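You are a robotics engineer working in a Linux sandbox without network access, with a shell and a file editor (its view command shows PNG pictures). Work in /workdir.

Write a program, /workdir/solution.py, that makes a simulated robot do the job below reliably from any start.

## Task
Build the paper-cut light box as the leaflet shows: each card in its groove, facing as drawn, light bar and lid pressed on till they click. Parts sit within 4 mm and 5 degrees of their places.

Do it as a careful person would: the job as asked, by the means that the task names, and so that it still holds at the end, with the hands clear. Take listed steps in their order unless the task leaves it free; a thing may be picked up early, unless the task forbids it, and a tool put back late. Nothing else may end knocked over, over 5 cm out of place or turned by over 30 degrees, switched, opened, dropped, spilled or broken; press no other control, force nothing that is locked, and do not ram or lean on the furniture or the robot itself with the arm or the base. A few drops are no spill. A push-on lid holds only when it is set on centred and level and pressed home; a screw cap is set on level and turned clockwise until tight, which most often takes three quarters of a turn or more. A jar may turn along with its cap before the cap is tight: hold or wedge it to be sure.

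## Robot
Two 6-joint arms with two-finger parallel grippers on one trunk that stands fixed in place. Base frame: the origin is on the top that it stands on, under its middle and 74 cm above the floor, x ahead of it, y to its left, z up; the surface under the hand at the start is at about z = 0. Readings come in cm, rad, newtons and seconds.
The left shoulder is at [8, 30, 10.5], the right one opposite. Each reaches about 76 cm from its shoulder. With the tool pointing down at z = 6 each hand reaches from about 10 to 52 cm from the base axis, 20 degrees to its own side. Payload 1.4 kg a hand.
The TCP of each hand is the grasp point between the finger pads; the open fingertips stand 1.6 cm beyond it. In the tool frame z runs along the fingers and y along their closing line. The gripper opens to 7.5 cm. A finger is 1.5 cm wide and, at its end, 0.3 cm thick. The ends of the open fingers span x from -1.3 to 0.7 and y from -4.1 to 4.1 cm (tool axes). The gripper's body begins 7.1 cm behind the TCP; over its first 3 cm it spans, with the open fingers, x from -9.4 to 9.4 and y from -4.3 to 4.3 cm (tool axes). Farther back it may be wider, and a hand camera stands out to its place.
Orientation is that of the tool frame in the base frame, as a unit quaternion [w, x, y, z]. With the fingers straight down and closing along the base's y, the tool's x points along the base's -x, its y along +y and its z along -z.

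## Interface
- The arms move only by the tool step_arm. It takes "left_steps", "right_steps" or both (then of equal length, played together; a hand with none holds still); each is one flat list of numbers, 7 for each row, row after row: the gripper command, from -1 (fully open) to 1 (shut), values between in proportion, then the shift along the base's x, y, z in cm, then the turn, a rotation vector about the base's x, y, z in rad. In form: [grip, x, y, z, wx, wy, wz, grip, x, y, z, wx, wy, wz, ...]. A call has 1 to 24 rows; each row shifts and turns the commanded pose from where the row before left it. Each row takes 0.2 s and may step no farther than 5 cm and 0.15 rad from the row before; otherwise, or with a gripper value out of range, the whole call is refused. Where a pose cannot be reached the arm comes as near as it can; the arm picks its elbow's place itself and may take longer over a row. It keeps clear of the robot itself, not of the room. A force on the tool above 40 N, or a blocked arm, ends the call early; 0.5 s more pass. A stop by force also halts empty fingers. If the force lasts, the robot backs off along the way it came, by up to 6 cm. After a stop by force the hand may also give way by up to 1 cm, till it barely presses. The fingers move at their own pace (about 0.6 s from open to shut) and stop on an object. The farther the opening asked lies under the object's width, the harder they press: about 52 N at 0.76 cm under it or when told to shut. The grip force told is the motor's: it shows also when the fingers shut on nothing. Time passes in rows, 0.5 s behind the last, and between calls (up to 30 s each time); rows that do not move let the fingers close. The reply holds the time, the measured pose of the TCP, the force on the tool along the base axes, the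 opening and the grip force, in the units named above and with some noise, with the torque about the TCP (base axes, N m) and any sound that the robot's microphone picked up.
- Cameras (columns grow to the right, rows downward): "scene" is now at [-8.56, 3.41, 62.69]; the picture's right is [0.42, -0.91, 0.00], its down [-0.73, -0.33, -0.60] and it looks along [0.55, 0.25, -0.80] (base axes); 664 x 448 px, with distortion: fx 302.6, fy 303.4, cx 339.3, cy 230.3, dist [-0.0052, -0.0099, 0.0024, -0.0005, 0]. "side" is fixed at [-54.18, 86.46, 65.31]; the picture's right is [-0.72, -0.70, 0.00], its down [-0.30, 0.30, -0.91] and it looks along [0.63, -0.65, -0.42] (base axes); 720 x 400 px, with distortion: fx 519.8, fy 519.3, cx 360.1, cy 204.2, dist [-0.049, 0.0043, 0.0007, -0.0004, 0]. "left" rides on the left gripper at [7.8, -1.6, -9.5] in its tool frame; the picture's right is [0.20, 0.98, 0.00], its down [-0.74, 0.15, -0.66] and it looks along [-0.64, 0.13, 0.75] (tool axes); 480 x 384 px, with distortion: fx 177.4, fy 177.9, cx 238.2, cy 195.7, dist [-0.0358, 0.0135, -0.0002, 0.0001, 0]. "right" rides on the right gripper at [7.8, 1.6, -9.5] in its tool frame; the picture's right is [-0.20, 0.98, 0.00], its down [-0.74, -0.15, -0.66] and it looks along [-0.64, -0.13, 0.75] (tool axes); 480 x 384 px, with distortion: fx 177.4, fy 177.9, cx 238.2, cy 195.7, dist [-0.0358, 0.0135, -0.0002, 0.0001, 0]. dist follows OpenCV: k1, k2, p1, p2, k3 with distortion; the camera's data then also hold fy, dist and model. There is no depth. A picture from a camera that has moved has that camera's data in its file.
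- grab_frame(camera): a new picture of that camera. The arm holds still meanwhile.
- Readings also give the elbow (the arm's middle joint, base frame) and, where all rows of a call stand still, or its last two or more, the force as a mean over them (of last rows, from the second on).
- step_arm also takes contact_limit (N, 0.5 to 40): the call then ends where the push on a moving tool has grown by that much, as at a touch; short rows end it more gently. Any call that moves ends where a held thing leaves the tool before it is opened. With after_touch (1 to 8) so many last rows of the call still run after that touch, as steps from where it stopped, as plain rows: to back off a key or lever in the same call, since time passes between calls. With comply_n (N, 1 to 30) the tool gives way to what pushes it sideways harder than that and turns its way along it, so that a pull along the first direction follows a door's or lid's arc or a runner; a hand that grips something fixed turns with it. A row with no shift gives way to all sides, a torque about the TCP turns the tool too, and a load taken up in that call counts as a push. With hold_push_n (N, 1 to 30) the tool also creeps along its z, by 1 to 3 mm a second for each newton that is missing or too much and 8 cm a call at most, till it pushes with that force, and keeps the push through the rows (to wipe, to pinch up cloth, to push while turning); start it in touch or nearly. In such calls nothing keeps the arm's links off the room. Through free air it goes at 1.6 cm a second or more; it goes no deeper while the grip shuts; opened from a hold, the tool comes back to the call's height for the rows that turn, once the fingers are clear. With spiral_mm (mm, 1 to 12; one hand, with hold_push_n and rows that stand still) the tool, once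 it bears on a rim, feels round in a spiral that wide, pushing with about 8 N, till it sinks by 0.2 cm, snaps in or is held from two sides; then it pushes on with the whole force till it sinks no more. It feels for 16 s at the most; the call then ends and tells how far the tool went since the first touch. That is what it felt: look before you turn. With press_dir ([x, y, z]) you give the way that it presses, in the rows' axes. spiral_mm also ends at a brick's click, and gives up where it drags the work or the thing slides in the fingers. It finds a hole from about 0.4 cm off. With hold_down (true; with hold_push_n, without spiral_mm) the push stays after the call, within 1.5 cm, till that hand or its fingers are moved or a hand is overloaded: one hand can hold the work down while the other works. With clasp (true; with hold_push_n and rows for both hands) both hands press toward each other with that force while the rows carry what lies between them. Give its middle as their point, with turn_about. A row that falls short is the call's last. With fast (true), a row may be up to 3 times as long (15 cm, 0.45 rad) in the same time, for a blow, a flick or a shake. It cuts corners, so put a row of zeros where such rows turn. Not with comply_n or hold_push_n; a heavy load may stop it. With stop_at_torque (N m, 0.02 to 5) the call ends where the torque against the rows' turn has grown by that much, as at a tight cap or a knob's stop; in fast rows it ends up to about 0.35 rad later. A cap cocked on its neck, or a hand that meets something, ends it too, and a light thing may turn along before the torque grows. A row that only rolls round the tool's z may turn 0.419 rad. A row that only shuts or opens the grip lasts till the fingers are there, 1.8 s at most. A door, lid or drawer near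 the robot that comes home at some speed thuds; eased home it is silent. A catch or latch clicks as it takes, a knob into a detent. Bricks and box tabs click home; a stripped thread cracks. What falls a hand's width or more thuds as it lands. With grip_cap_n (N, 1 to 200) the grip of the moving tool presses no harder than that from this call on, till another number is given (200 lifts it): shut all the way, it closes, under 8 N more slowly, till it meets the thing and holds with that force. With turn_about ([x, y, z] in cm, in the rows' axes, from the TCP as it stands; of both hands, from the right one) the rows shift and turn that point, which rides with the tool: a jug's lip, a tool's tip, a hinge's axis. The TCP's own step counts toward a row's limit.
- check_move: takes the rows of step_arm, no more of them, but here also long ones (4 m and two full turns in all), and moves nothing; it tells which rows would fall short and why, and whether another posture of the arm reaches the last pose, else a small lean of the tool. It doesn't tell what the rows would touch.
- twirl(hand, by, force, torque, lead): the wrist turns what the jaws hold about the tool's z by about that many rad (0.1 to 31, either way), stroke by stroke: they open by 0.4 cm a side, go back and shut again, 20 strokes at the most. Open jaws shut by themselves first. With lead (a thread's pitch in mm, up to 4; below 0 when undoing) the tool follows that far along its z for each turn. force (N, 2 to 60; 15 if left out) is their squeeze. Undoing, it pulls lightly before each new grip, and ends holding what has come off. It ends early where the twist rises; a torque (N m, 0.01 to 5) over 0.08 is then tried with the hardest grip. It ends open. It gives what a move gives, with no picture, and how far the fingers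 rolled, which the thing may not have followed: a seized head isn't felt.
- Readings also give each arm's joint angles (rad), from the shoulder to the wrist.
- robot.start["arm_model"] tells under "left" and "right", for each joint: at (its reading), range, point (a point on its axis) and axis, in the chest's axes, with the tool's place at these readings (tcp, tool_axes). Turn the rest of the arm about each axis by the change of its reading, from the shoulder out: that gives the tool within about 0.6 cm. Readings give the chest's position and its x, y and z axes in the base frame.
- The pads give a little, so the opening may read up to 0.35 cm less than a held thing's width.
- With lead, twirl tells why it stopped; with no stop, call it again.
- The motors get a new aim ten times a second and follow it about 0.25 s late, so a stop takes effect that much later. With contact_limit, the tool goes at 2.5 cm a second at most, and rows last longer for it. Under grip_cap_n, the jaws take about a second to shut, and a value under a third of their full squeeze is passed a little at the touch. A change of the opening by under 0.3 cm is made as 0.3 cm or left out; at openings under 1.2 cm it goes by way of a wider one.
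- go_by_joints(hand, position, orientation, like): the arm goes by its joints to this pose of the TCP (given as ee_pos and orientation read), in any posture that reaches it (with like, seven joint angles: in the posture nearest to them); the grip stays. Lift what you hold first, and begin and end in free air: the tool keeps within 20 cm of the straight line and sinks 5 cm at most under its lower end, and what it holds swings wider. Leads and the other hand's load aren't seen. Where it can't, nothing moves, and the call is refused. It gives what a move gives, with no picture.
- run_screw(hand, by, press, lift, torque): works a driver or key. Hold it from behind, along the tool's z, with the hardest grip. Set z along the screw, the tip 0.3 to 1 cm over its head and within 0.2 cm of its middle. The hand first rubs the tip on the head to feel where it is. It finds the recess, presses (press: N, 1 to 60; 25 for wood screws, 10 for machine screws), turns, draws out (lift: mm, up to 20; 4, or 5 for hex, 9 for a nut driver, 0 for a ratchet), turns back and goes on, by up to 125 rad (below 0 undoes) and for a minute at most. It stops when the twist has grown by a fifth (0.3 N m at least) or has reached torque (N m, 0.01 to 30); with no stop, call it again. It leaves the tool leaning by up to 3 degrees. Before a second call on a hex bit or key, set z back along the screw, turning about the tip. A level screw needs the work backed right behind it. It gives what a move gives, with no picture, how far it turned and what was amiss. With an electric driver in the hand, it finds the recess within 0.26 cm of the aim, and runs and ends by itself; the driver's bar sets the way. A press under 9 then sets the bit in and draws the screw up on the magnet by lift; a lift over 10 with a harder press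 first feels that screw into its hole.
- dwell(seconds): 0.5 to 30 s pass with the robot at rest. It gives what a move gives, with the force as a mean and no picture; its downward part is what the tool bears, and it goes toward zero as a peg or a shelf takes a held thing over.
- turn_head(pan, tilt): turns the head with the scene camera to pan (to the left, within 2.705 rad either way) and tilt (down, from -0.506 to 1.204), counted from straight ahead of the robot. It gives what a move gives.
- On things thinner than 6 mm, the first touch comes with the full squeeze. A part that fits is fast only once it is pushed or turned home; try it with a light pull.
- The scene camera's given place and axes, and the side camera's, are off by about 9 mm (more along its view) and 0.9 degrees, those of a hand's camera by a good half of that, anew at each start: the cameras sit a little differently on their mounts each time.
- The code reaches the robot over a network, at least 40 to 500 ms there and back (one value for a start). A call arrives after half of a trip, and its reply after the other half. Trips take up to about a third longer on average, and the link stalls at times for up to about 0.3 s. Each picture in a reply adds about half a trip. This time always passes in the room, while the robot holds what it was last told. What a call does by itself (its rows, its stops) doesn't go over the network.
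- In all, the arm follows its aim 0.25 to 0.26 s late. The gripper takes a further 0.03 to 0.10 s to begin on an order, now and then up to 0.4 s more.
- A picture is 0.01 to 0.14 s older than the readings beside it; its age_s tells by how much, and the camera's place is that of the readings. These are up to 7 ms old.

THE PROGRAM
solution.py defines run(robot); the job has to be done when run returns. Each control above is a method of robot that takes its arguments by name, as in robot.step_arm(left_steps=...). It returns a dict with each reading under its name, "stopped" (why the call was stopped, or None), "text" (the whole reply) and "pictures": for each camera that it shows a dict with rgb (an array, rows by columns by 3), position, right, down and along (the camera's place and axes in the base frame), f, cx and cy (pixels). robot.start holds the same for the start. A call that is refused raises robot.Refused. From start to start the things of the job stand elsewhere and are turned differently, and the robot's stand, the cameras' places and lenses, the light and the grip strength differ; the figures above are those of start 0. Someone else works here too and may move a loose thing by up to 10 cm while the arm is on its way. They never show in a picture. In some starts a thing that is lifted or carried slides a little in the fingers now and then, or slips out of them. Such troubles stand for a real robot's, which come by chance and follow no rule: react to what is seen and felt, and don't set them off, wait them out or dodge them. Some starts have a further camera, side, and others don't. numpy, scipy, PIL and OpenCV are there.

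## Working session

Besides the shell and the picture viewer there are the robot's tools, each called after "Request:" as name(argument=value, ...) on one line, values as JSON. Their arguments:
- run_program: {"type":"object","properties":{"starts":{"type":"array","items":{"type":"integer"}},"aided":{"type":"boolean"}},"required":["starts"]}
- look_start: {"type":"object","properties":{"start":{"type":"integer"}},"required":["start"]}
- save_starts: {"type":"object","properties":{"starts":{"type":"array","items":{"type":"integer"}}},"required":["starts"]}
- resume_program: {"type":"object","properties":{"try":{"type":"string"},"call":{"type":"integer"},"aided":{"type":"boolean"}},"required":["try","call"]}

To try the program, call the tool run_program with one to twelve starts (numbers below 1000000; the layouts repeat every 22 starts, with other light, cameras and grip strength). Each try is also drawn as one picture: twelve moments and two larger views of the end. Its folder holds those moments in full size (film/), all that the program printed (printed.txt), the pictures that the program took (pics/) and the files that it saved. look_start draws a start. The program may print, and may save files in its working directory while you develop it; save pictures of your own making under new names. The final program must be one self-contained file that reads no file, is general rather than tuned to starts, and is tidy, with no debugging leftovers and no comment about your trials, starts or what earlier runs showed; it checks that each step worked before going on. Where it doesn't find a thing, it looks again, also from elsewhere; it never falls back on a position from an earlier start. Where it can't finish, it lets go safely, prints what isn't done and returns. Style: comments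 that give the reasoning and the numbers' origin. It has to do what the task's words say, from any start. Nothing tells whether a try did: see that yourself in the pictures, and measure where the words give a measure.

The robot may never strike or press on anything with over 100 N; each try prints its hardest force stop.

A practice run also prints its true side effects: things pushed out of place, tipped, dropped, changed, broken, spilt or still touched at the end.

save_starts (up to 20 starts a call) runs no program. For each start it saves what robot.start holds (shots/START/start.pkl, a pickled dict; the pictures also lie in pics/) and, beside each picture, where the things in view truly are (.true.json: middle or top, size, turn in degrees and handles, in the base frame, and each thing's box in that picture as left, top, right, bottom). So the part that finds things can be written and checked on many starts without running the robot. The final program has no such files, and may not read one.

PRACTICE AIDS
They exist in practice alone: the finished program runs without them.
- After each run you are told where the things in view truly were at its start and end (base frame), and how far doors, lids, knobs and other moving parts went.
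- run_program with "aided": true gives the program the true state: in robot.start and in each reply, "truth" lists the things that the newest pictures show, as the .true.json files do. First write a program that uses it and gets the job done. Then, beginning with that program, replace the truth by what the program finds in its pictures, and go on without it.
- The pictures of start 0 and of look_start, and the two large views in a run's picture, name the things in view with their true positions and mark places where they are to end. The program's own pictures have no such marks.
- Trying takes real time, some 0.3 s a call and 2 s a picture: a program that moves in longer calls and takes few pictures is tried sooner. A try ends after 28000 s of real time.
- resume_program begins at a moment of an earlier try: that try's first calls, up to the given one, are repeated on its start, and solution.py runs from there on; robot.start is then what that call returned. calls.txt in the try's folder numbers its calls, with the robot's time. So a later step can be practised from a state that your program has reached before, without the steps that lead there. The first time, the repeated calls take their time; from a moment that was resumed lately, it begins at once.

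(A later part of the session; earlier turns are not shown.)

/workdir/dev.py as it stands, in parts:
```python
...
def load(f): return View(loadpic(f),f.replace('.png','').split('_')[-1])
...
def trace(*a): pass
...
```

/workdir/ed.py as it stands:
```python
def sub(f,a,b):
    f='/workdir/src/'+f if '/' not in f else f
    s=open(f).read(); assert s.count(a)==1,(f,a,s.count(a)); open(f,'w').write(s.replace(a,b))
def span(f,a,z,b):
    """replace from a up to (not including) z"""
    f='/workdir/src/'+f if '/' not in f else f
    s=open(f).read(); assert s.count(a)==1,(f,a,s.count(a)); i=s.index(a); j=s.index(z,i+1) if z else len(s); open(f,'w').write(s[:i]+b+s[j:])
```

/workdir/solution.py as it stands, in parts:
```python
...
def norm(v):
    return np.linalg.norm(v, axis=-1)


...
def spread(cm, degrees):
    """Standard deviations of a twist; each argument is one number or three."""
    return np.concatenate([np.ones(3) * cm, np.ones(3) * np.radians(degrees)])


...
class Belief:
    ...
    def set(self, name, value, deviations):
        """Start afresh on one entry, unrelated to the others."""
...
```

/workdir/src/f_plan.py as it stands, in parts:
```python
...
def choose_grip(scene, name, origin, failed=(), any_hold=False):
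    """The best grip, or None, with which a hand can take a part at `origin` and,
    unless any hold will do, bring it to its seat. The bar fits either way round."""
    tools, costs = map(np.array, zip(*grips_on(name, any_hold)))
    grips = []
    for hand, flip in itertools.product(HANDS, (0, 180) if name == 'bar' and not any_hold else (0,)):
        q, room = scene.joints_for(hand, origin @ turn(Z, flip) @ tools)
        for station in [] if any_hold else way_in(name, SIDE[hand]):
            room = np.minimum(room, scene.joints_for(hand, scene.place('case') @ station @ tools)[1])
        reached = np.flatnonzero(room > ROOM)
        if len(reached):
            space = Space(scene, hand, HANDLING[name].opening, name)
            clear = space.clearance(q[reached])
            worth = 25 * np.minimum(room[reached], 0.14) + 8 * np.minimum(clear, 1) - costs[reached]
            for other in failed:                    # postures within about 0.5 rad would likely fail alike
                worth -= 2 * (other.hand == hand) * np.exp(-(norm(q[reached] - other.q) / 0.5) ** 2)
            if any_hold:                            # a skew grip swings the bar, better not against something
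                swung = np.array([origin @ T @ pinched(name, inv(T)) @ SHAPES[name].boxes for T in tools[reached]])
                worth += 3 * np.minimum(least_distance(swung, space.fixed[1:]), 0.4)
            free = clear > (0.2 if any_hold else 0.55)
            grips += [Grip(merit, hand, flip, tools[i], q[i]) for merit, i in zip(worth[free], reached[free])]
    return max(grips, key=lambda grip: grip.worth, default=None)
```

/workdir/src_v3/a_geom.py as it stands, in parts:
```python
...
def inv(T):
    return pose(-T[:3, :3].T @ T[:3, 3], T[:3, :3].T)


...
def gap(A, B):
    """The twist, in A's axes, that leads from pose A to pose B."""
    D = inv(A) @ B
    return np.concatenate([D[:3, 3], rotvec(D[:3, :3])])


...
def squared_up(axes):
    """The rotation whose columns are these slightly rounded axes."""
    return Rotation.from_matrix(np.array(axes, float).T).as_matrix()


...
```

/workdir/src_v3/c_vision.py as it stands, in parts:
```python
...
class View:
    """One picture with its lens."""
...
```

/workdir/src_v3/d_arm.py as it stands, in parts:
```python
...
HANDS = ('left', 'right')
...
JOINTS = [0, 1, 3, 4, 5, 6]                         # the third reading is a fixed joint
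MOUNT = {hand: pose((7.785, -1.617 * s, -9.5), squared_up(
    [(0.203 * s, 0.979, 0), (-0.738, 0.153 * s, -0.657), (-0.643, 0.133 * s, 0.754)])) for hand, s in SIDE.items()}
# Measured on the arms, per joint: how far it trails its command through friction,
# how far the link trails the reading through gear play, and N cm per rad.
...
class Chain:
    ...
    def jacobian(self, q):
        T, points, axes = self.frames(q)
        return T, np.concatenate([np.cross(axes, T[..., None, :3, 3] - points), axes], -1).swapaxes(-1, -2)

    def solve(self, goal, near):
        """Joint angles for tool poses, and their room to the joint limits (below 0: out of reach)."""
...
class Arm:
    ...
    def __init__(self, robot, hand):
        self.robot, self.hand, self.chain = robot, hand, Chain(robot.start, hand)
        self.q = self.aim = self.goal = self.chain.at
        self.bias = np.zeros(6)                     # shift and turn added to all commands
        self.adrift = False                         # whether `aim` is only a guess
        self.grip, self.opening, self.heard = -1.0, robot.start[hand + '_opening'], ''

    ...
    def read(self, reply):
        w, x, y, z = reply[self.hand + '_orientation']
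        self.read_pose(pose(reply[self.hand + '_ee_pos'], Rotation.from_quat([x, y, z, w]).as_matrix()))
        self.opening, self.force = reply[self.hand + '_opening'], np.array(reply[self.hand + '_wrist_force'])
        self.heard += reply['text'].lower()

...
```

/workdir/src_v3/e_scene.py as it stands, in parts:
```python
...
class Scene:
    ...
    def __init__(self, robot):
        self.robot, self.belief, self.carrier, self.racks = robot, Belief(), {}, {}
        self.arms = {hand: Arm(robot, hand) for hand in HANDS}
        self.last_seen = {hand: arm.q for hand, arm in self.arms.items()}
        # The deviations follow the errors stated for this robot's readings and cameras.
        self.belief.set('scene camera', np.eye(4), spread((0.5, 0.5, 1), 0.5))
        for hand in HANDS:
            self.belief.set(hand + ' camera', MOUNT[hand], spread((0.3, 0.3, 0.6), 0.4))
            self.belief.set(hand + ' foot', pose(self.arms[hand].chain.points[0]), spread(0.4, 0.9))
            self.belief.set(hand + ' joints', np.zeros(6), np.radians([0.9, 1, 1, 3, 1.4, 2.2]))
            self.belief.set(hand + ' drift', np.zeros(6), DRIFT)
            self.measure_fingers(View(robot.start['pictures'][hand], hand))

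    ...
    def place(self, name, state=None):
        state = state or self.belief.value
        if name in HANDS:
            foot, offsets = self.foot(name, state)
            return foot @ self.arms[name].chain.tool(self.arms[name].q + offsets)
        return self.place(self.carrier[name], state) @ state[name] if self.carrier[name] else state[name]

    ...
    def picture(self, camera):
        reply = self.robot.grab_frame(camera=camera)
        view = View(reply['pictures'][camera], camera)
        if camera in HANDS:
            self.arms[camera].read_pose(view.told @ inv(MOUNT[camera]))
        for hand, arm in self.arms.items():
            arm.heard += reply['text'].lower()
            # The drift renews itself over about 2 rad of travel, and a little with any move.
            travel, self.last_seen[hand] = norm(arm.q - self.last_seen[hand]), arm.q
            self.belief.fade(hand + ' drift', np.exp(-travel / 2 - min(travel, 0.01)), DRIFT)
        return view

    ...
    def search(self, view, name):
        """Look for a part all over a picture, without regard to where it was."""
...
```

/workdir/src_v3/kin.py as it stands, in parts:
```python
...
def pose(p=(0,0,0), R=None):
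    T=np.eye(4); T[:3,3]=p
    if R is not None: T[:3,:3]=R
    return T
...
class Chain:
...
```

View /workdir/runs/021_start123/film.png

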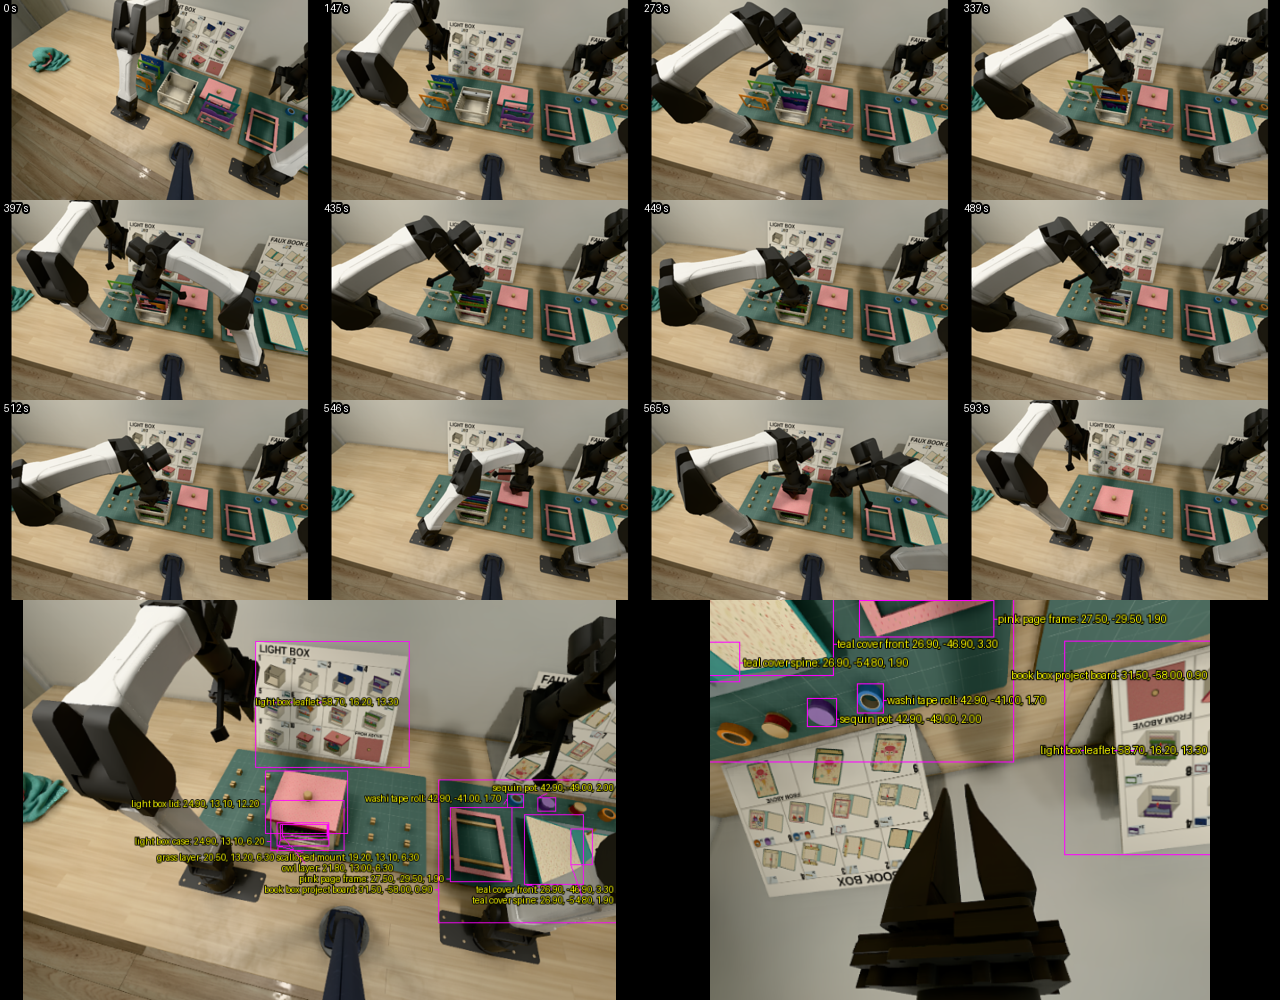

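```bash
cd /workdir; grep -E "^\[1[2-6][0-9] " runs/021_start127/trace.txt | grep -E "grip|line up|!!" | cut -c1-200; cat t38.py; python3 t38.py 021_start127 right 130 163 | cut -c1-220
```

```text
[135 246s] line up [0.11 0.32 0.05] bias [-0.13 -0.62  0.5   0.33 -0.03 -0.39]
[138 252s] line up [0.21 0.16 0.23] bias [-0.15 -0.67  0.45  0.27  0.01 -0.33]
[141 258s] line up [0.25 0.36 0.31] bias [-0.03 -0.76  0.37  0.19 -0.05 -0.27]
[144 263s] line up [0.1  0.36 0.25] bias [-0.12 -0.89  0.25 -0.15  0.05 -0.15]
[147 270s] line up [0.05 0.36 0.05] bias [-0.12 -1.02  0.14 -0.44  0.2  -0.18]
[150 276s] line up [0.28 0.38 0.54] bias [-0.16 -1.16  0.15 -0.59  0.26 -0.19]
[153 281s] line up [0.09 0.39 0.32] bias [-0.22 -1.3  -0.05 -0.99  0.42 -0.25]
[160 288s] line up [0.2  0.25 0.28] bias [-0.23 -1.44 -0.18 -1.34  0.61 -0.27]
[163 294s] line up [0.14 0.13 0.02] bias [-0.32 -1.48 -0.28 -1.53  0.7  -0.16]
[166 300s] line up [0.03 0.15 0.06] bias [-0.33 -1.54 -0.26 -1.54  0.7  -0.12]
from dev import *
d,h,a,b=sys.argv[1],sys.argv[2],int(sys.argv[3]),int(sys.argv[4]); R=Replay(d); ch=Chain(R.start,h); T=ch.tool(ch.at); aim=ch.at
for i,(c,kw,r) in enumerate(R.rec):
    if c!='step_arm' or h+'_steps' not in kw: continue
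    for row in np.reshape(kw[h+'_steps'],(-1,7)): T=pose(T[:3,3]+row[1:4],rot(row[4:])@T[:3,:3]); aim=ch.solve(T,aim)[0]
    q=np.array(r[h+'_joint angles'])[JOINTS]
    if a<=i+1<=b: print(i+1,len(kw[h+'_steps'])//7,'lag',np.rint((aim-q)*1e3).astype(int),'pos',r[h+'_ee_pos'],'cmd-pos',T[:3,3]-r[h+'_ee_pos'],'F',r[h+'_wrist_force'])
    if 'out of reach' in r['text'] or r['stopped']: aim=q; T=ch.tool(q)
130 17 lag [  1  29 -42  33  17  13] pos [24.41, 14.06, 23.9] cmd-pos [ 0.16 -0.1  -0.39] F [-3.4, -12.2, -9.6]
133 7 lag [ -6 -33   8 -20 -18 -10] pos [25.08, 13.46, 23.5] cmd-pos [-0.   -0.03  1.42] F [3.5, 10.1, 6.8]
136 21 lag [ -1   1 -15   0   1   0] pos [24.96, 13.28, 23.62] cmd-pos [0.08 0.12 0.46] F [-1.7, -2.6, -4.7]
139 21 lag [  2   2 -21   9   1   1] pos [25.25, 13.42, 23.62] cmd-pos [-0.07  0.09  0.48] F [0.3, -0.1, -0.3]
142 21 lag [  0   6 -30  11   1   1] pos [25.12, 13.41, 23.56] cmd-pos [0.03 0.12 0.54] F [-4.1, -5.9, -8.1]
145 21 lag [  0   0 -26  12   0   1] pos [25.16, 13.43, 23.4] cmd-pos [-0.02  0.01  0.69] F [-2.1, -4.7, -4.8]
148 21 lag [  2   0 -10   5   3   5] pos [25.29, 13.42, 23.84] cmd-pos [-0.08 -0.03  0.25] F [0.9, 1.3, 2.0]
151 21 lag [ -1   8 -32  16   0   2] pos [25.07, 13.45, 23.66] cmd-pos [0.07 0.04 0.43] F [2.1, 2.3, 1.6]
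154 3 lag [ -1   8 -28  14   0   2] pos [25.1, 13.43, 23.66] cmd-pos [0.04 0.05 0.42] F [1.9, 3.9, 2.7]
155 5 lag [  3  35 -48  40   5  13] pos [25.05, 13.99, 24.64] cmd-pos [-0.13  0.03 -0.54] F [-1.8, -6.4, -4.7]
158 8 lag [ -6 -25  -3 -10 -17  -7] pos [25.34, 13.28, 23.68] cmd-pos [-0.03 -0.04  1.34] F [4.6, 12.4, 8.5]
161 21 lag [  0   2 -27   9  -1   0] pos [25.18, 13.26, 23.41] cmd-pos [0.   0.06 0.7 ] F [-2.1, -6.7, -7.7]
```

```bash
cd /workdir; grep -h "== grip" runs/02[01]_*/trace.txt | awk '{print $5,$6}' | sort | uniq -c; for r in runs/02[01]_*; do echo -n "$r: "; grep "== grip" $r/trace.txt | grep right | awk '{printf "%s(t%s y%s w%s) ", $5,$10,$12,$16}'; echo; done; grep -h "== grip \(hill\|fir\|owl\) left" runs/021_*/trace.txt | awk '{printf "%s(%s t%s y%s w%s) ", $5,$8,$10,$12,$16}'
```

```text
     37 bar left
     16 fir left
      8 fir right
     24 grass left
     17 hill left
      7 hill right
     24 lid left
     24 mount left
     10 owl left
     14 owl right
     24 sky left
     24 tree left
runs/020_start42: owl(t21 y0.0 w11.4) 
runs/020_start44: hill(t26 y0.0 w11.3) fir(t26 y0.0 w11.3) owl(t24 y-0.5 w11.4) 
runs/020_start45: 
runs/020_start46: 
runs/020_start47: hill(t24 y-0.5 w11.4) fir(t24 y0.0 w11.4) owl(t24 y0.0 w11.4) 
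runs/020_start50: owl(t21 y-0.5 w11.4) 
runs/020_start52: hill(t24 y-0.5 w11.4) fir(t24 y0.0 w11.4) owl(t21 y-1.0 w11.4) 
runs/020_start53: 
runs/020_start55: 
runs/020_start58: 
runs/020_start59: 
runs/020_start63: owl(t21 y0.0 w11.4) 
runs/021_start114: hill(t24 y0.0 w11.4) fir(t24 y0.0 w11.4) owl(t21 y-0.5 w11.4) 
runs/021_start115: 
runs/021_start117: 
runs/021_start120: owl(t21 y0.0 w11.4) 
runs/021_start122: owl(t21 y-1.0 w11.4) 
runs/021_start123: owl(t21 y0.0 w11.4) 
runs/021_start126: 
runs/021_start127: hill(t24 y0.0 w11.4) fir(t24 y0.0 w11.4) owl(t21 y-0.5 w11.4) 
runs/021_start128: 
runs/021_start131: hill(t21 y-1.0 w11.4) fir(t21 y-0.5 w11.4) owl(t21 y0.0 w11.4) 
runs/021_start42: fir(t21 y-0.5 w11.4) owl(t21 y0.0 w11.4) 
runs/021_start44: hill(t24 y-1.5 w11.3) fir(t24 y-0.5 w11.4) owl(t24 y0.0 w11.4) 
hill(-90 t21 y0.0 w11.4) fir(-90 t21 y0.0 w11.4) owl(-90 t21 y0.0 w11.4) hill(-90 t21 y0.0 w11.4) fir(-90 t21 y0.0 w11.4) owl(-90 t18 y0.0 w11.5) hill(-90 t21 y-0.5 w11.4) fir(-90 t21 y-0.5 w11.4) hill(-90 t24 y0.0 w11.4) fir(-90 t24 y0.0 w11.4) hill(-90 t21 y-1.0 w11.4) fir(-90 t21 y-1.0 w11.4) hill(-90 t21 y0.0 w11.4) fir(-90 t21 y0.0 w11.4) owl(-90 t21 y0.0 w11.4) hill(-90 t21 y-0.5 w11.4) fir(-90 t21 y-1.0 w11.4) owl(-90 t21 y-1.0 w11.4) hill(-90 t21 y-1.0 w11.4) 
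```

```bash
cd /workdir; cat > t40.py <<'E'
from dev import *
import re,glob,pickle
for d in sorted(sum([glob.glob(f'runs/{r}_*') for r in sys.argv[1:]],[])):
    ims,rec,start=pickle.load(open(d+'/trace.pkl','rb')); ch={h:Chain(start,h) for h in HANDS}; out={h:[] for h in HANDS}
    for l in open(d+'/trace.txt'):
        m=re.search(r'== grip (\w+) (\w+) ',l)
        if m: name,h=m.groups()
        m=re.search(r'\[(\d+) .*line up.*bias \[(.*)\]',l)
        if m:
            b=np.array(m[2].split(),float); b[3:]=np.radians(b[3:]); i=int(m[1])-1
            while rec[i][0]!='step_arm': i-=1
            q=np.array(rec[i][2][h+'_joint angles'])[JOINTS]
            out[h].append(np.r_[np.linalg.solve(ch[h].jacobian(q)[1],b)*1e3,b[:3]*10])
    print(d[5:],*[(h,np.rint(np.abs(v).max(0)).astype(int)) for h,v in out.items() if v])
E
python3 t40.py 020 021
```

```text
020_start42 ('left', array([ 6,  8, 15,  5,  5,  7,  2,  2,  3])) ('right', array([ 3,  6, 22,  5,  2,  3,  1,  2,  6]))
020_start44 ('left', array([8, 5, 9, 8, 4, 8, 2, 2, 2])) ('right', array([2, 2, 5, 5, 1, 3, 2, 1, 2]))
020_start45 ('left', array([15,  9, 17, 12, 13, 17,  3,  3,  3]))
020_start46 ('left', array([13,  6, 11,  9,  6,  8,  2,  2,  2]))
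020_start47 ('left', array([5, 5, 8, 5, 7, 6, 2, 1, 2])) ('right', array([3, 4, 8, 3, 3, 2, 1, 1, 2]))
020_start50 ('left', array([21,  7, 12, 19, 13, 18,  2,  4,  2])) ('right', array([ 4,  8, 13,  8,  3,  1,  2,  1,  2]))
020_start52 ('left', array([8, 3, 7, 6, 6, 9, 1, 2, 1])) ('right', array([ 3,  8, 19,  9,  2,  2,  1,  2,  3]))
020_start53 ('left', array([10,  4,  8, 16,  4, 11,  2,  4,  1]))
020_start55 ('left', array([ 8, 17, 14,  8,  5,  7,  3,  2,  2]))
020_start58 ('left', array([6, 9, 7, 5, 5, 8, 1, 1, 2]))
020_start59 ('left', array([34,  6, 17, 10, 21, 24,  5,  5,  3]))
020_start63 ('left', array([ 8,  6,  6,  7,  7, 10,  2,  1,  2])) ('right', array([1, 3, 3, 3, 1, 1, 1, 0, 2]))
021_start114 ('left', array([7, 5, 5, 7, 4, 8, 2, 1, 2])) ('right', array([ 3, 10, 17, 12,  5,  4,  2,  2,  2]))
021_start115 ('left', array([11,  6, 13,  9,  6, 10,  2,  1,  3]))
021_start117 ('left', array([ 9,  6, 15, 17,  3,  7,  3,  1,  3]))
021_start120 ('left', array([11,  8,  6,  4,  5, 10,  2,  2,  1])) ('right', array([1, 4, 8, 5, 1, 2, 0, 0, 0]))
021_start122 ('left', array([4, 3, 6, 9, 7, 3, 2, 1, 2])) ('right', array([1, 1, 3, 0, 2, 2, 1, 0, 0]))
021_start123 ('left', array([13, 12, 17,  5,  5, 12,  2,  4,  2])) ('right', array([ 1,  6, 11,  2,  2,  1,  1,  1,  1]))
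021_start126 ('left', array([ 7,  5,  7, 12,  6,  7,  2,  3,  1]))
021_start127 ('left', array([6, 6, 3, 8, 7, 6, 1, 2, 1])) ('right', array([ 12,  73, 136,  20,   5,  13,   4,  19,   6]))
021_start128 ('left', array([ 6,  3,  8, 11,  7,  6,  3,  2,  2]))
021_start131 ('left', array([10,  7,  8,  3,  3, 10,  2,  2,  1])) ('right', array([ 5, 12, 12, 11,  5,  3,  2,  1,  6]))
021_start42 ('left', array([4, 4, 5, 9, 5, 6, 2, 2, 2])) ('right', array([2, 4, 8, 3, 3, 2, 0, 1, 2]))
021_start44 ('left', array([ 8,  9, 23, 15,  6,  4,  1,  2,  5])) ('right', array([ 6, 16, 12, 11,  4,  5,  3,  1,  7]))
```

```bash
cd /workdir; python3 t38.py 021_start127 right 1 133 | cut -c1-160; grep -E "^\[1[0-3][0-9] " runs/021_start127/trace.txt | grep -E "grip|grasp|!!|opening" | cut -c1-200; grep "line up" runs/021_start127/trace.txt | sed -n '28,80p' | cut -c1-100 | awk 'NR%3==0'; python3 - <<'E'
import pickle,numpy as np
ims,rec,start=pickle.load(open('/workdir/runs/021_start127/trace.pkl','rb'))
print(start['right_ee_pos'],start['right_orientation'],start['right_joint angles'],start['arm_model']['right']['tcp'],start['arm_model']['right']['at'],start['chest position'])
print(start['arm_model']['right']['range']); print(rec[150][2]['text'])
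E
```

```text
3 9 lag [  3 -30  17 -26  18  12] pos [39.88, -29.17, 15.23] cmd-pos [ 0.16 -0.14  0.49] F [8.6, -0.3, 3.8]
4 4 lag [ -7  -3   7 -18  21 -19] pos [36.73, -30.19, 23.14] cmd-pos [ 0.27 -0.58  0.07] F [3.1, 1.1, 5.2]
12 16 lag [  0  19  11 -18  17  14] pos [26.71, 0.88, 20.8] cmd-pos [ 0.4   0.26 -0.94] F [-0.4, -0.9, 3.6]
14 10 lag [  4  24 -31  33 -21 -18] pos [28.71, 12.22, 20.59] cmd-pos [-0.41  0.18 -0.3 ] F [-6.5, -9.6, -8.1]
16 20 lag [ -2 -18  21  12  22  18] pos [39.25, -29.03, 24.07] cmd-pos [-0.78 -0.39 -0.24] F [5.6, 0.5, 4.9]
112 3 lag [ 1 -4  7  1 14 11] pos [38.62, -29.29, 23.93] cmd-pos [-0.15 -0.13 -0.1 ] F [0.3, -0.7, -1.3]
113 17 lag [  1 -14   8 -19 -23 -16] pos [23.98, -6.12, 13.71] cmd-pos [-0.11  0.44  0.3 ] F [5.1, 4.8, 3.7]
115 4 lag [  1 -17  12 -17 -20  -3] pos [24.0, -6.18, 12.37] cmd-pos [-0.21  0.3   0.29] F [3.8, 5.6, 3.8]
117 5 lag [ -2 -21  12  22 -18  -3] pos [23.72, -6.47, 12.4] cmd-pos [-0.7  -0.47  0.13] F [3.8, 4.6, 0.8]
119 3 lag [ -3 -24  16  16 -17  -3] pos [23.66, -6.53, 12.48] cmd-pos [-0.66 -0.48  0.15] F [2.6, 4.7, 2.2]
121 6 lag [ -6 -26  21 -26 -18  -3] pos [23.75, -6.44, 11.09] cmd-pos [-0.04  0.16  0.23] F [3.1, 5.0, 3.2]
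123 3 lag [ -3 -21  15  20 -16  -5] pos [23.73, -6.69, 11.0] cmd-pos [-0.67 -0.51  0.03] F [2.8, 4.7, 2.3]
125 3 lag [ -3 -21  13  20 -16  -5] pos [23.72, -6.71, 10.99] cmd-pos [-0.66 -0.49  0.04] F [2.0, 3.9, 1.2]
126 3 lag [ -3 -21  13  20 -14  -5] pos [23.7, -6.72, 10.98] cmd-pos [-0.64 -0.48  0.05] F [1.3, 3.6, 0.6]
127 8 lag [ -1 -15 -30  27 -17  -1] pos [23.37, -7.27, 13.53] cmd-pos [-0.23  0.14  1.15] F [-0.1, 0.0, -4.5]
130 17 lag [  1  29 -42  33  17  13] pos [24.41, 14.06, 23.9] cmd-pos [ 0.16 -0.1  -0.39] F [-3.4, -12.2, -9.6]
133 7 lag [ -6 -33   8 -20 -18 -10] pos [25.08, 13.46, 23.5] cmd-pos [-0.   -0.03  1.42] F [3.5, 10.1, 6.8]
[111 216s] == grip hill right yaw 90 tilt 24 y 0.0 lean 0 worth 11.4 room 0.6586863482976472 offs [-0.88 -0.43  0.43  3.68 -2.13  2.24]
[114 223s] grasp miss [ 1.64  0.38  2.04 -0.4  -0.21  0.51]
[116 224s] grasp miss [ 1.13  0.3   0.86 -0.08 -0.1   0.46]
[118 226s] grasp miss [ 0.8   0.03  1.06  0.39 -0.61  0.19]
[120 228s] grasp miss [ 0.8  -0.03  1.18  0.4  -0.46  0.17]
[122 230s] grasp miss [ 0.29  0.01 -0.14 -0.01  0.01  0.31]
[124 232s] grasp miss [ 0.02  0.06 -0.08 -0.03  0.03 -0.22]
[126 235s] opening 0.1
[186 319s] line up [0.08 0.11 0.17] bias [-0.43 -1.87 -0.55 -2.27  0.93 -0.16]
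[224 373s] line up [0.34 0.4  0.19] bias [-0.04 -1.13  0.11 -0.33 -0.04 -0.21]
[233 390s] line up [0.06 0.11 0.62] bias [-0.15 -1.47  0.24 -0.56  0.3  -0.13]
[243 403s] line up [0.13 0.07 0.08] bias [-0.15 -1.57 -0.01 -1.1   0.41 -0.15]
[253 414s] line up [0.04 0.06 0.15] bias [-0.15 -1.57 -0.01 -1.1   0.41 -0.15]
[285 462s] line up [0.18 0.27 0.31] bias [ 0.   -0.08  0.09 -0.18 -0.31  0.07]
[295 472s] line up [0.06 0.02 0.08] bias [-0.04 -0.03  0.   -0.08 -0.1   0.06]
[334 524s] line up [0.19 0.06 0.21] bias [ 0.03 -1.03  0.55  0.13 -0.43  0.18]
[344 540s] line up [0.21 0.28 0.5 ] bias [-0.06 -1.04  0.28 -0.26  0.11  0.02]
[354 549s] line up [0.07 0.08 0.21] bias [-0.06 -1.04  0.28 -0.26  0.11  0.02]
[385 595s] line up [0.13 0.   0.05] bias [-0.06 -0.05  0.07 -0.08 -0.23  0.06]
[395 610s] line up [0.07 0.11 0.16] bias [ 0.   -0.07  0.09 -0.19 -0.34 -0.08]
[405 620s] line up [0.04 0.03 0.09] bias [ 0.   -0.07  0.09 -0.19 -0.34 -0.08]
[436 667s] line up [0.09 0.02 0.12] bias [-0.02 -0.04  0.03 -0.06 -0.33 -0.03]
[447 678s] line up [0.03 0.04 0.01] bias [-0.02 -0.04  0.03 -0.06 -0.33 -0.03]
[483 726s] line up [0.08 0.13 0.07] bias [ 0.07 -0.06  0.09 -0.07 -0.26  0.17]
[40.01, -29.3, 12.19] [-0.003, 0.003, 1.0, 0.01] [0.009, 0.449, 0.0, 1.288, 1.412, 1.55, 0.014] [40.01, -29.28, 1.69] [0.00925, 0.44803, 0.0, 1.28823, 1.41284, 1.5502, 0.01431] [0.0, 0.01, 10.5]
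[[-2.58309, 3.01942], [-1.53589, 2.05949], [0.0, 0.0], [0.03491, 3.05433], [-1.53589, 1.53589], [0.03491, 3.10669], [-2.05949, 2.05949]]
clock: 281.4
left_ee_pos: [37.7, 30.57, 22.46]
left_orientation: [0.212, -0.018, 0.977, -0.011]
left_wrist_force: [-2.2, -0.2, -2.2]
left_torque: [-0.06, -0.11, -0.07]
left_opening: 1.3
left_gripper_force: 0.1
left_joint angles: [-0.033, 0.012, 0.0, 1.422, 1.281, 1.543, 0.009]
left_elbow: [8.29, 30.09, 36.91]
right_ee_pos: [25.07, 13.45, 23.66]
right_orientation: [-0.251, 0.702, -0.649, -0.154]
right_wrist_force: [2.1, 2.3, 1.6]
right_torque: [-0.04, 0.03, 0.0]
right_opening: 0.1
right_gripper_force: 60.1
right_joint angles: [1.155, 0.545, 0.0, 0.733, 1.278, 1.45, -0.457]
right_elbow: [12.29, -15.69, 33.09]
right joints allow a turn about the tool's z of: [2.618, -1.571]
chest position: [0.0, 0.01, 10.5]
chest axes: [[1.0, 0.0, 0.0], [0.0, 1.0, 0.0], [0.0, 0.0, 1.0]]
head pan, tilt: [0.199, 1.0]
```

```bash
cd /workdir; grep '!!' runs/021_start127/trace.txt; cat > t41.py <<'E'
from dev import *
import glob,pickle
S=[(f,pickle.load(open(f,'rb'))) for f in glob.glob('shots/*/start.pkl')]+[(f,pickle.load(open(f,'rb'))[2]) for f in glob.glob('runs/02*/trace.pkl')]
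allg=[]
for f,s in S:
    for h in HANDS:
        w,x,y,z=s[h+'_orientation']; T=pose(s[h+'_ee_pos'],Rotation.from_quat([x,y,z,w]).as_matrix())
        g=gap(MOUNT[h],inv(T)@View(s['pictures'][h],h).told); g[3:]=np.degrees(g[3:]); allg.append(g)
        if np.abs(g).max()>.2 or '127' in f: print(f,h,g)
print(np.std(allg,0),len(allg))
ims,rec,start=pickle.load(open('runs/021_start127/trace.pkl','rb')); h='right'
for i,(k,kw,r) in enumerate(rec[:160]):
    if k=='step_arm': w,x,y,z=r[h+'_orientation']; T=pose(r[h+'_ee_pos'],Rotation.from_quat([x,y,z,w]).as_matrix())
    if k=='grab_frame' and kw['camera']==h:
        p=r['pictures'][h]; told=pose(p['position'],squared_up([p[k] for k in('right','down','along')])); g=gap(MOUNT[h],inv(T)@told); g[3:]=np.degrees(g[3:]); print(i+1,g)
E
python3 t41.py
```

```text
[61 144s] !! ['heard: snap']
[494 739s] !! ['heard: snap']
runs/021_start123/trace.pkl left [ 0.06 -0.06 -0.1   0.25 -0.07 -0.  ]
runs/021_start127/trace.pkl left [-0.05  0.09 -0.06  0.15 -0.01 -0.07]
runs/021_start127/trace.pkl right [ 0.05  0.01  0.89  0.16  0.03 -0.07]
[0.05 0.05 0.09 0.07 0.08 0.07] 128
13 [ 0.03  0.01  0.93  0.06 -0.01  0.01]
15 [ 0.02 -0.    0.91 -0.03 -0.08 -0.03]
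114 [-0.01  0.01  0.92  0.03  0.09  0.02]
116 [ 0.04  0.04  0.92 -0.05 -0.01 -0.02]
118 [ 0.02  0.01  0.93  0.06 -0.05  0.06]
120 [ 0.02  0.02  0.94  0.06 -0.04  0.08]
122 [ 0.03 -0.01  0.96  0.03  0.    0.02]
124 [ 0.   -0.    0.95 -0.04  0.07  0.05]
128 [ 0.01 -0.    0.93  0.03  0.08  0.04]
131 [0.02 0.02 0.94 0.02 0.08 0.04]
134 [-0.01 -0.    0.91  0.03  0.08 -0.05]
137 [0.01 0.01 0.93 0.07 0.11 0.02]
140 [0.   0.01 0.94 0.   0.05 0.04]
143 [ 0.01  0.04  0.93 -0.01  0.06  0.  ]
146 [ 0.01 -0.    0.92 -0.05  0.01  0.  ]
149 [0.04 0.   0.94 0.01 0.01 0.1 ]
152 [-0.   -0.    0.94  0.05 -0.06 -0.06]
156 [-0.02  0.03  0.93  0.1   0.06 -0.05]
159 [ 0.02  0.03  0.94 -0.02  0.03  0.07]
```

```bash
cd /workdir; cat > t41.py <<'E'
from dev import *
import glob,pickle
np.set_printoptions(precision=3)
def tw(g): return np.r_[g[:3],np.degrees(g[3:])]
A,B,C,D=[],[],[],[]
for f in glob.glob('runs/02*/trace.pkl'):
    ims,rec,s=pickle.load(open(f,'rb'))
    for h in HANDS:
        w,x,y,z=s[h+'_orientation']; T=pose(s[h+'_ee_pos'],Rotation.from_quat([x,y,z,w]).as_matrix()); told=View(s['pictures'][h],h).told
        a=tw(gap(MOUNT[h],inv(T)@told)); b=tw(gap(MOUNT[h],inv(Chain(s,h).home)@told)); G=[]
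        for i,(k,kw,r) in enumerate(rec):
            if k=='step_arm': w,x,y,z=r[h+'_orientation']; T=pose(r[h+'_ee_pos'],Rotation.from_quat([x,y,z,w]).as_matrix())
            if k=='grab_frame' and kw['camera']==h:
                p=r['pictures'][h]; told=pose(p['position'],squared_up([p[k] for k in('right','down','along')])); G.append(tw(gap(MOUNT[h],inv(T)@told)))
        if len(G)>15: m=np.median(G,0); A.append(a-m); B.append(b-m); C.append(m); D.append(np.std(G,0))
for v in A,B,C,D: print(np.mean(v,0),np.std(v,0),np.median(np.abs(v),0))
E
python3 t41.py; grep -n MOUNT src/[a-g]_*.py
```

```text
[ 0.009 -0.019 -0.027  0.018 -0.012 -0.008] [0.071 0.032 0.046 0.084 0.066 0.075] [0.055 0.028 0.04  0.072 0.03  0.04 ]
[ 0.008 -0.023 -0.026  0.005  0.002  0.007] [0.069 0.029 0.048 0.067 0.039 0.054] [0.054 0.026 0.037 0.054 0.031 0.045]
[-0.004  0.061 -0.006  0.021 -0.012  0.004] [0.038 0.049 0.161 0.045 0.04  0.045] [0.027 0.065 0.028 0.036 0.028 0.038]
[0.024 0.024 0.024 0.059 0.058 0.052] [0.007 0.005 0.008 0.008 0.007 0.009] [0.022 0.023 0.022 0.06  0.057 0.049]
src/d_arm.py:7:MOUNT = {hand: pose((7.785, -1.617 * s, -9.5), squared_up(
src/e_scene.py:34:            self.belief.set(hand + ' camera', MOUNT[hand], spread((0.3, 0.3, 0.6), 0.4))
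src/e_scene.py:77:            self.arms[camera].read_pose(view.told @ inv(MOUNT[camera]))
```

```bash
cd /workdir; grep -c MOUNT src/d_arm.py src/e_scene.py; python3 - <<'E'
from ed import *
span('d_arm.py','MOUNT = {hand','# Measured on the arms','')
sub('d_arm.py','''        self.q = self.aim = self.goal = self.chain.at
''','''        self.q = self.aim = self.goal = self.chain.at
        self.mount = inv(self.chain.home) @ View(robot.start['pictures'][hand], hand).told
''')
sub('e_scene.py','''        for hand in HANDS:
            self.belief.set(hand + ' camera', MOUNT[hand], spread((0.3, 0.3, 0.6), 0.4))
            self.belief.set(hand + ' foot', pose(self.arms[hand].chain.points[0]), spread(0.4, 0.9))
''','''        for hand, arm in self.arms.items():
            self.belief.set(hand + ' camera', arm.mount, spread((0.3, 0.3, 0.6), 0.4))
            self.belief.set(hand + ' foot', pose(arm.chain.points[0]), spread(0.4, 0.9))
''')
sub('e_scene.py','inv(MOUNT[camera])','inv(self.arms[camera].mount)')
sub('f_plan.py','''            for other in failed: ''','''            # An arm places less surely the farther it has to reach out to the case.
            worth -= norm(scene.place('case')[:3, 3] - space.chain.points[0]) / 20
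            for other in failed: ''')
E
diff -r src src_v3 | head -70; ./mk.sh x0.py; python3 - <<'E'
import pickle,os
os.chdir('/tmp'); g={}
exec(open('/workdir/solution.py').read(),g)
class R: start=pickle.load(open('/workdir/runs/021_start127/trace.pkl','rb'))[2]
s=g['Scene'](R)
for h,a in s.arms.items(): print(h,a.mount[:3,3],g['tw'](g['gap'](a.mount,s.belief[h+' camera'])))
E
```

```text
src/d_arm.py:1
src/e_scene.py:2
diff -r src/d_arm.py src_v3/d_arm.py
6a7,8
> MOUNT = {hand: pose((7.785, -1.617 * s, -9.5), squared_up(
>     [(0.203 * s, 0.979, 0), (-0.738, 0.153 * s, -0.657), (-0.643, 0.133 * s, 0.754)])) for hand, s in SIDE.items()}
89d90
<         self.mount = inv(self.chain.home) @ View(robot.start['pictures'][hand], hand).told
diff -r src/e_scene.py src_v3/e_scene.py
33,35c33,35
<         for hand, arm in self.arms.items():
<             self.belief.set(hand + ' camera', arm.mount, spread((0.3, 0.3, 0.6), 0.4))
<             self.belief.set(hand + ' foot', pose(arm.chain.points[0]), spread(0.4, 0.9))
---
>         for hand in HANDS:
>             self.belief.set(hand + ' camera', MOUNT[hand], spread((0.3, 0.3, 0.6), 0.4))
>             self.belief.set(hand + ' foot', pose(self.arms[hand].chain.points[0]), spread(0.4, 0.9))
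77c77
<             self.arms[camera].read_pose(view.told @ inv(self.arms[camera].mount))
---
>             self.arms[camera].read_pose(view.told @ inv(MOUNT[camera]))
diff -r src/f_plan.py src_v3/f_plan.py
110d109
<     A card is levelled only when both ends are in, since joints that reverse stray by 2 to 4 mm.
120,123c119,120
<         return [held(0.55, -0.7, 6, 4), held(0.5, 0.4, 6, 3), held(0.08, 0.9, 6, 2),
<                 held(0.08, 1.15, 4, 1.5), held(0.08, 1.4, 2, 1), SEATS[name]]
<     return [held(0.35, -0.7, 6, 4), held(0.3, 0.4, 6, 3), held(0.04, 0.9, 6, 2),
<             held(0.1, 2.1, 6, 1.5), held(0.08, 2.3, 4, 1), held(0.1, 4, 0, 0)]
---
>         return [held(0.55, -0.7, 6, 4), held(0.5, 0.4, 6, 3), held(0.08, 0.9, 6, 2), held(0.08, 1.4, 2, 1), SEATS[name]]
>     return [held(0.35, -0.7, 6, 4), held(0.3, 0.4, 6, 3), held(0.04, 0.9, 6, 2), held(0.03, 1.7, 2, 1), held(0.1, 4, 0, 0)]
168,169d164
<             # An arm places less surely the farther it has to reach out to the case.
<             worth -= norm(scene.place('case')[:3, 3] - space.chain.points[0]) / 20
diff -r src/g_job.py src_v3/g_job.py
280c280
<             dipped, at_wall, lowered, entered, _ = stations
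---
>             dipped, at_wall, entered, _ = stations
283d282
<             self.carry(name, lowered)
left [ 7.76 -1.67 -9.58] [-0.24 -0.29  0.07  0.32 -0.21 -0.3 ]
right [ 7.21  1.53 -8.82] [ 0.07 -0.32 -1.92  0.17 -0.01  0.07]
```

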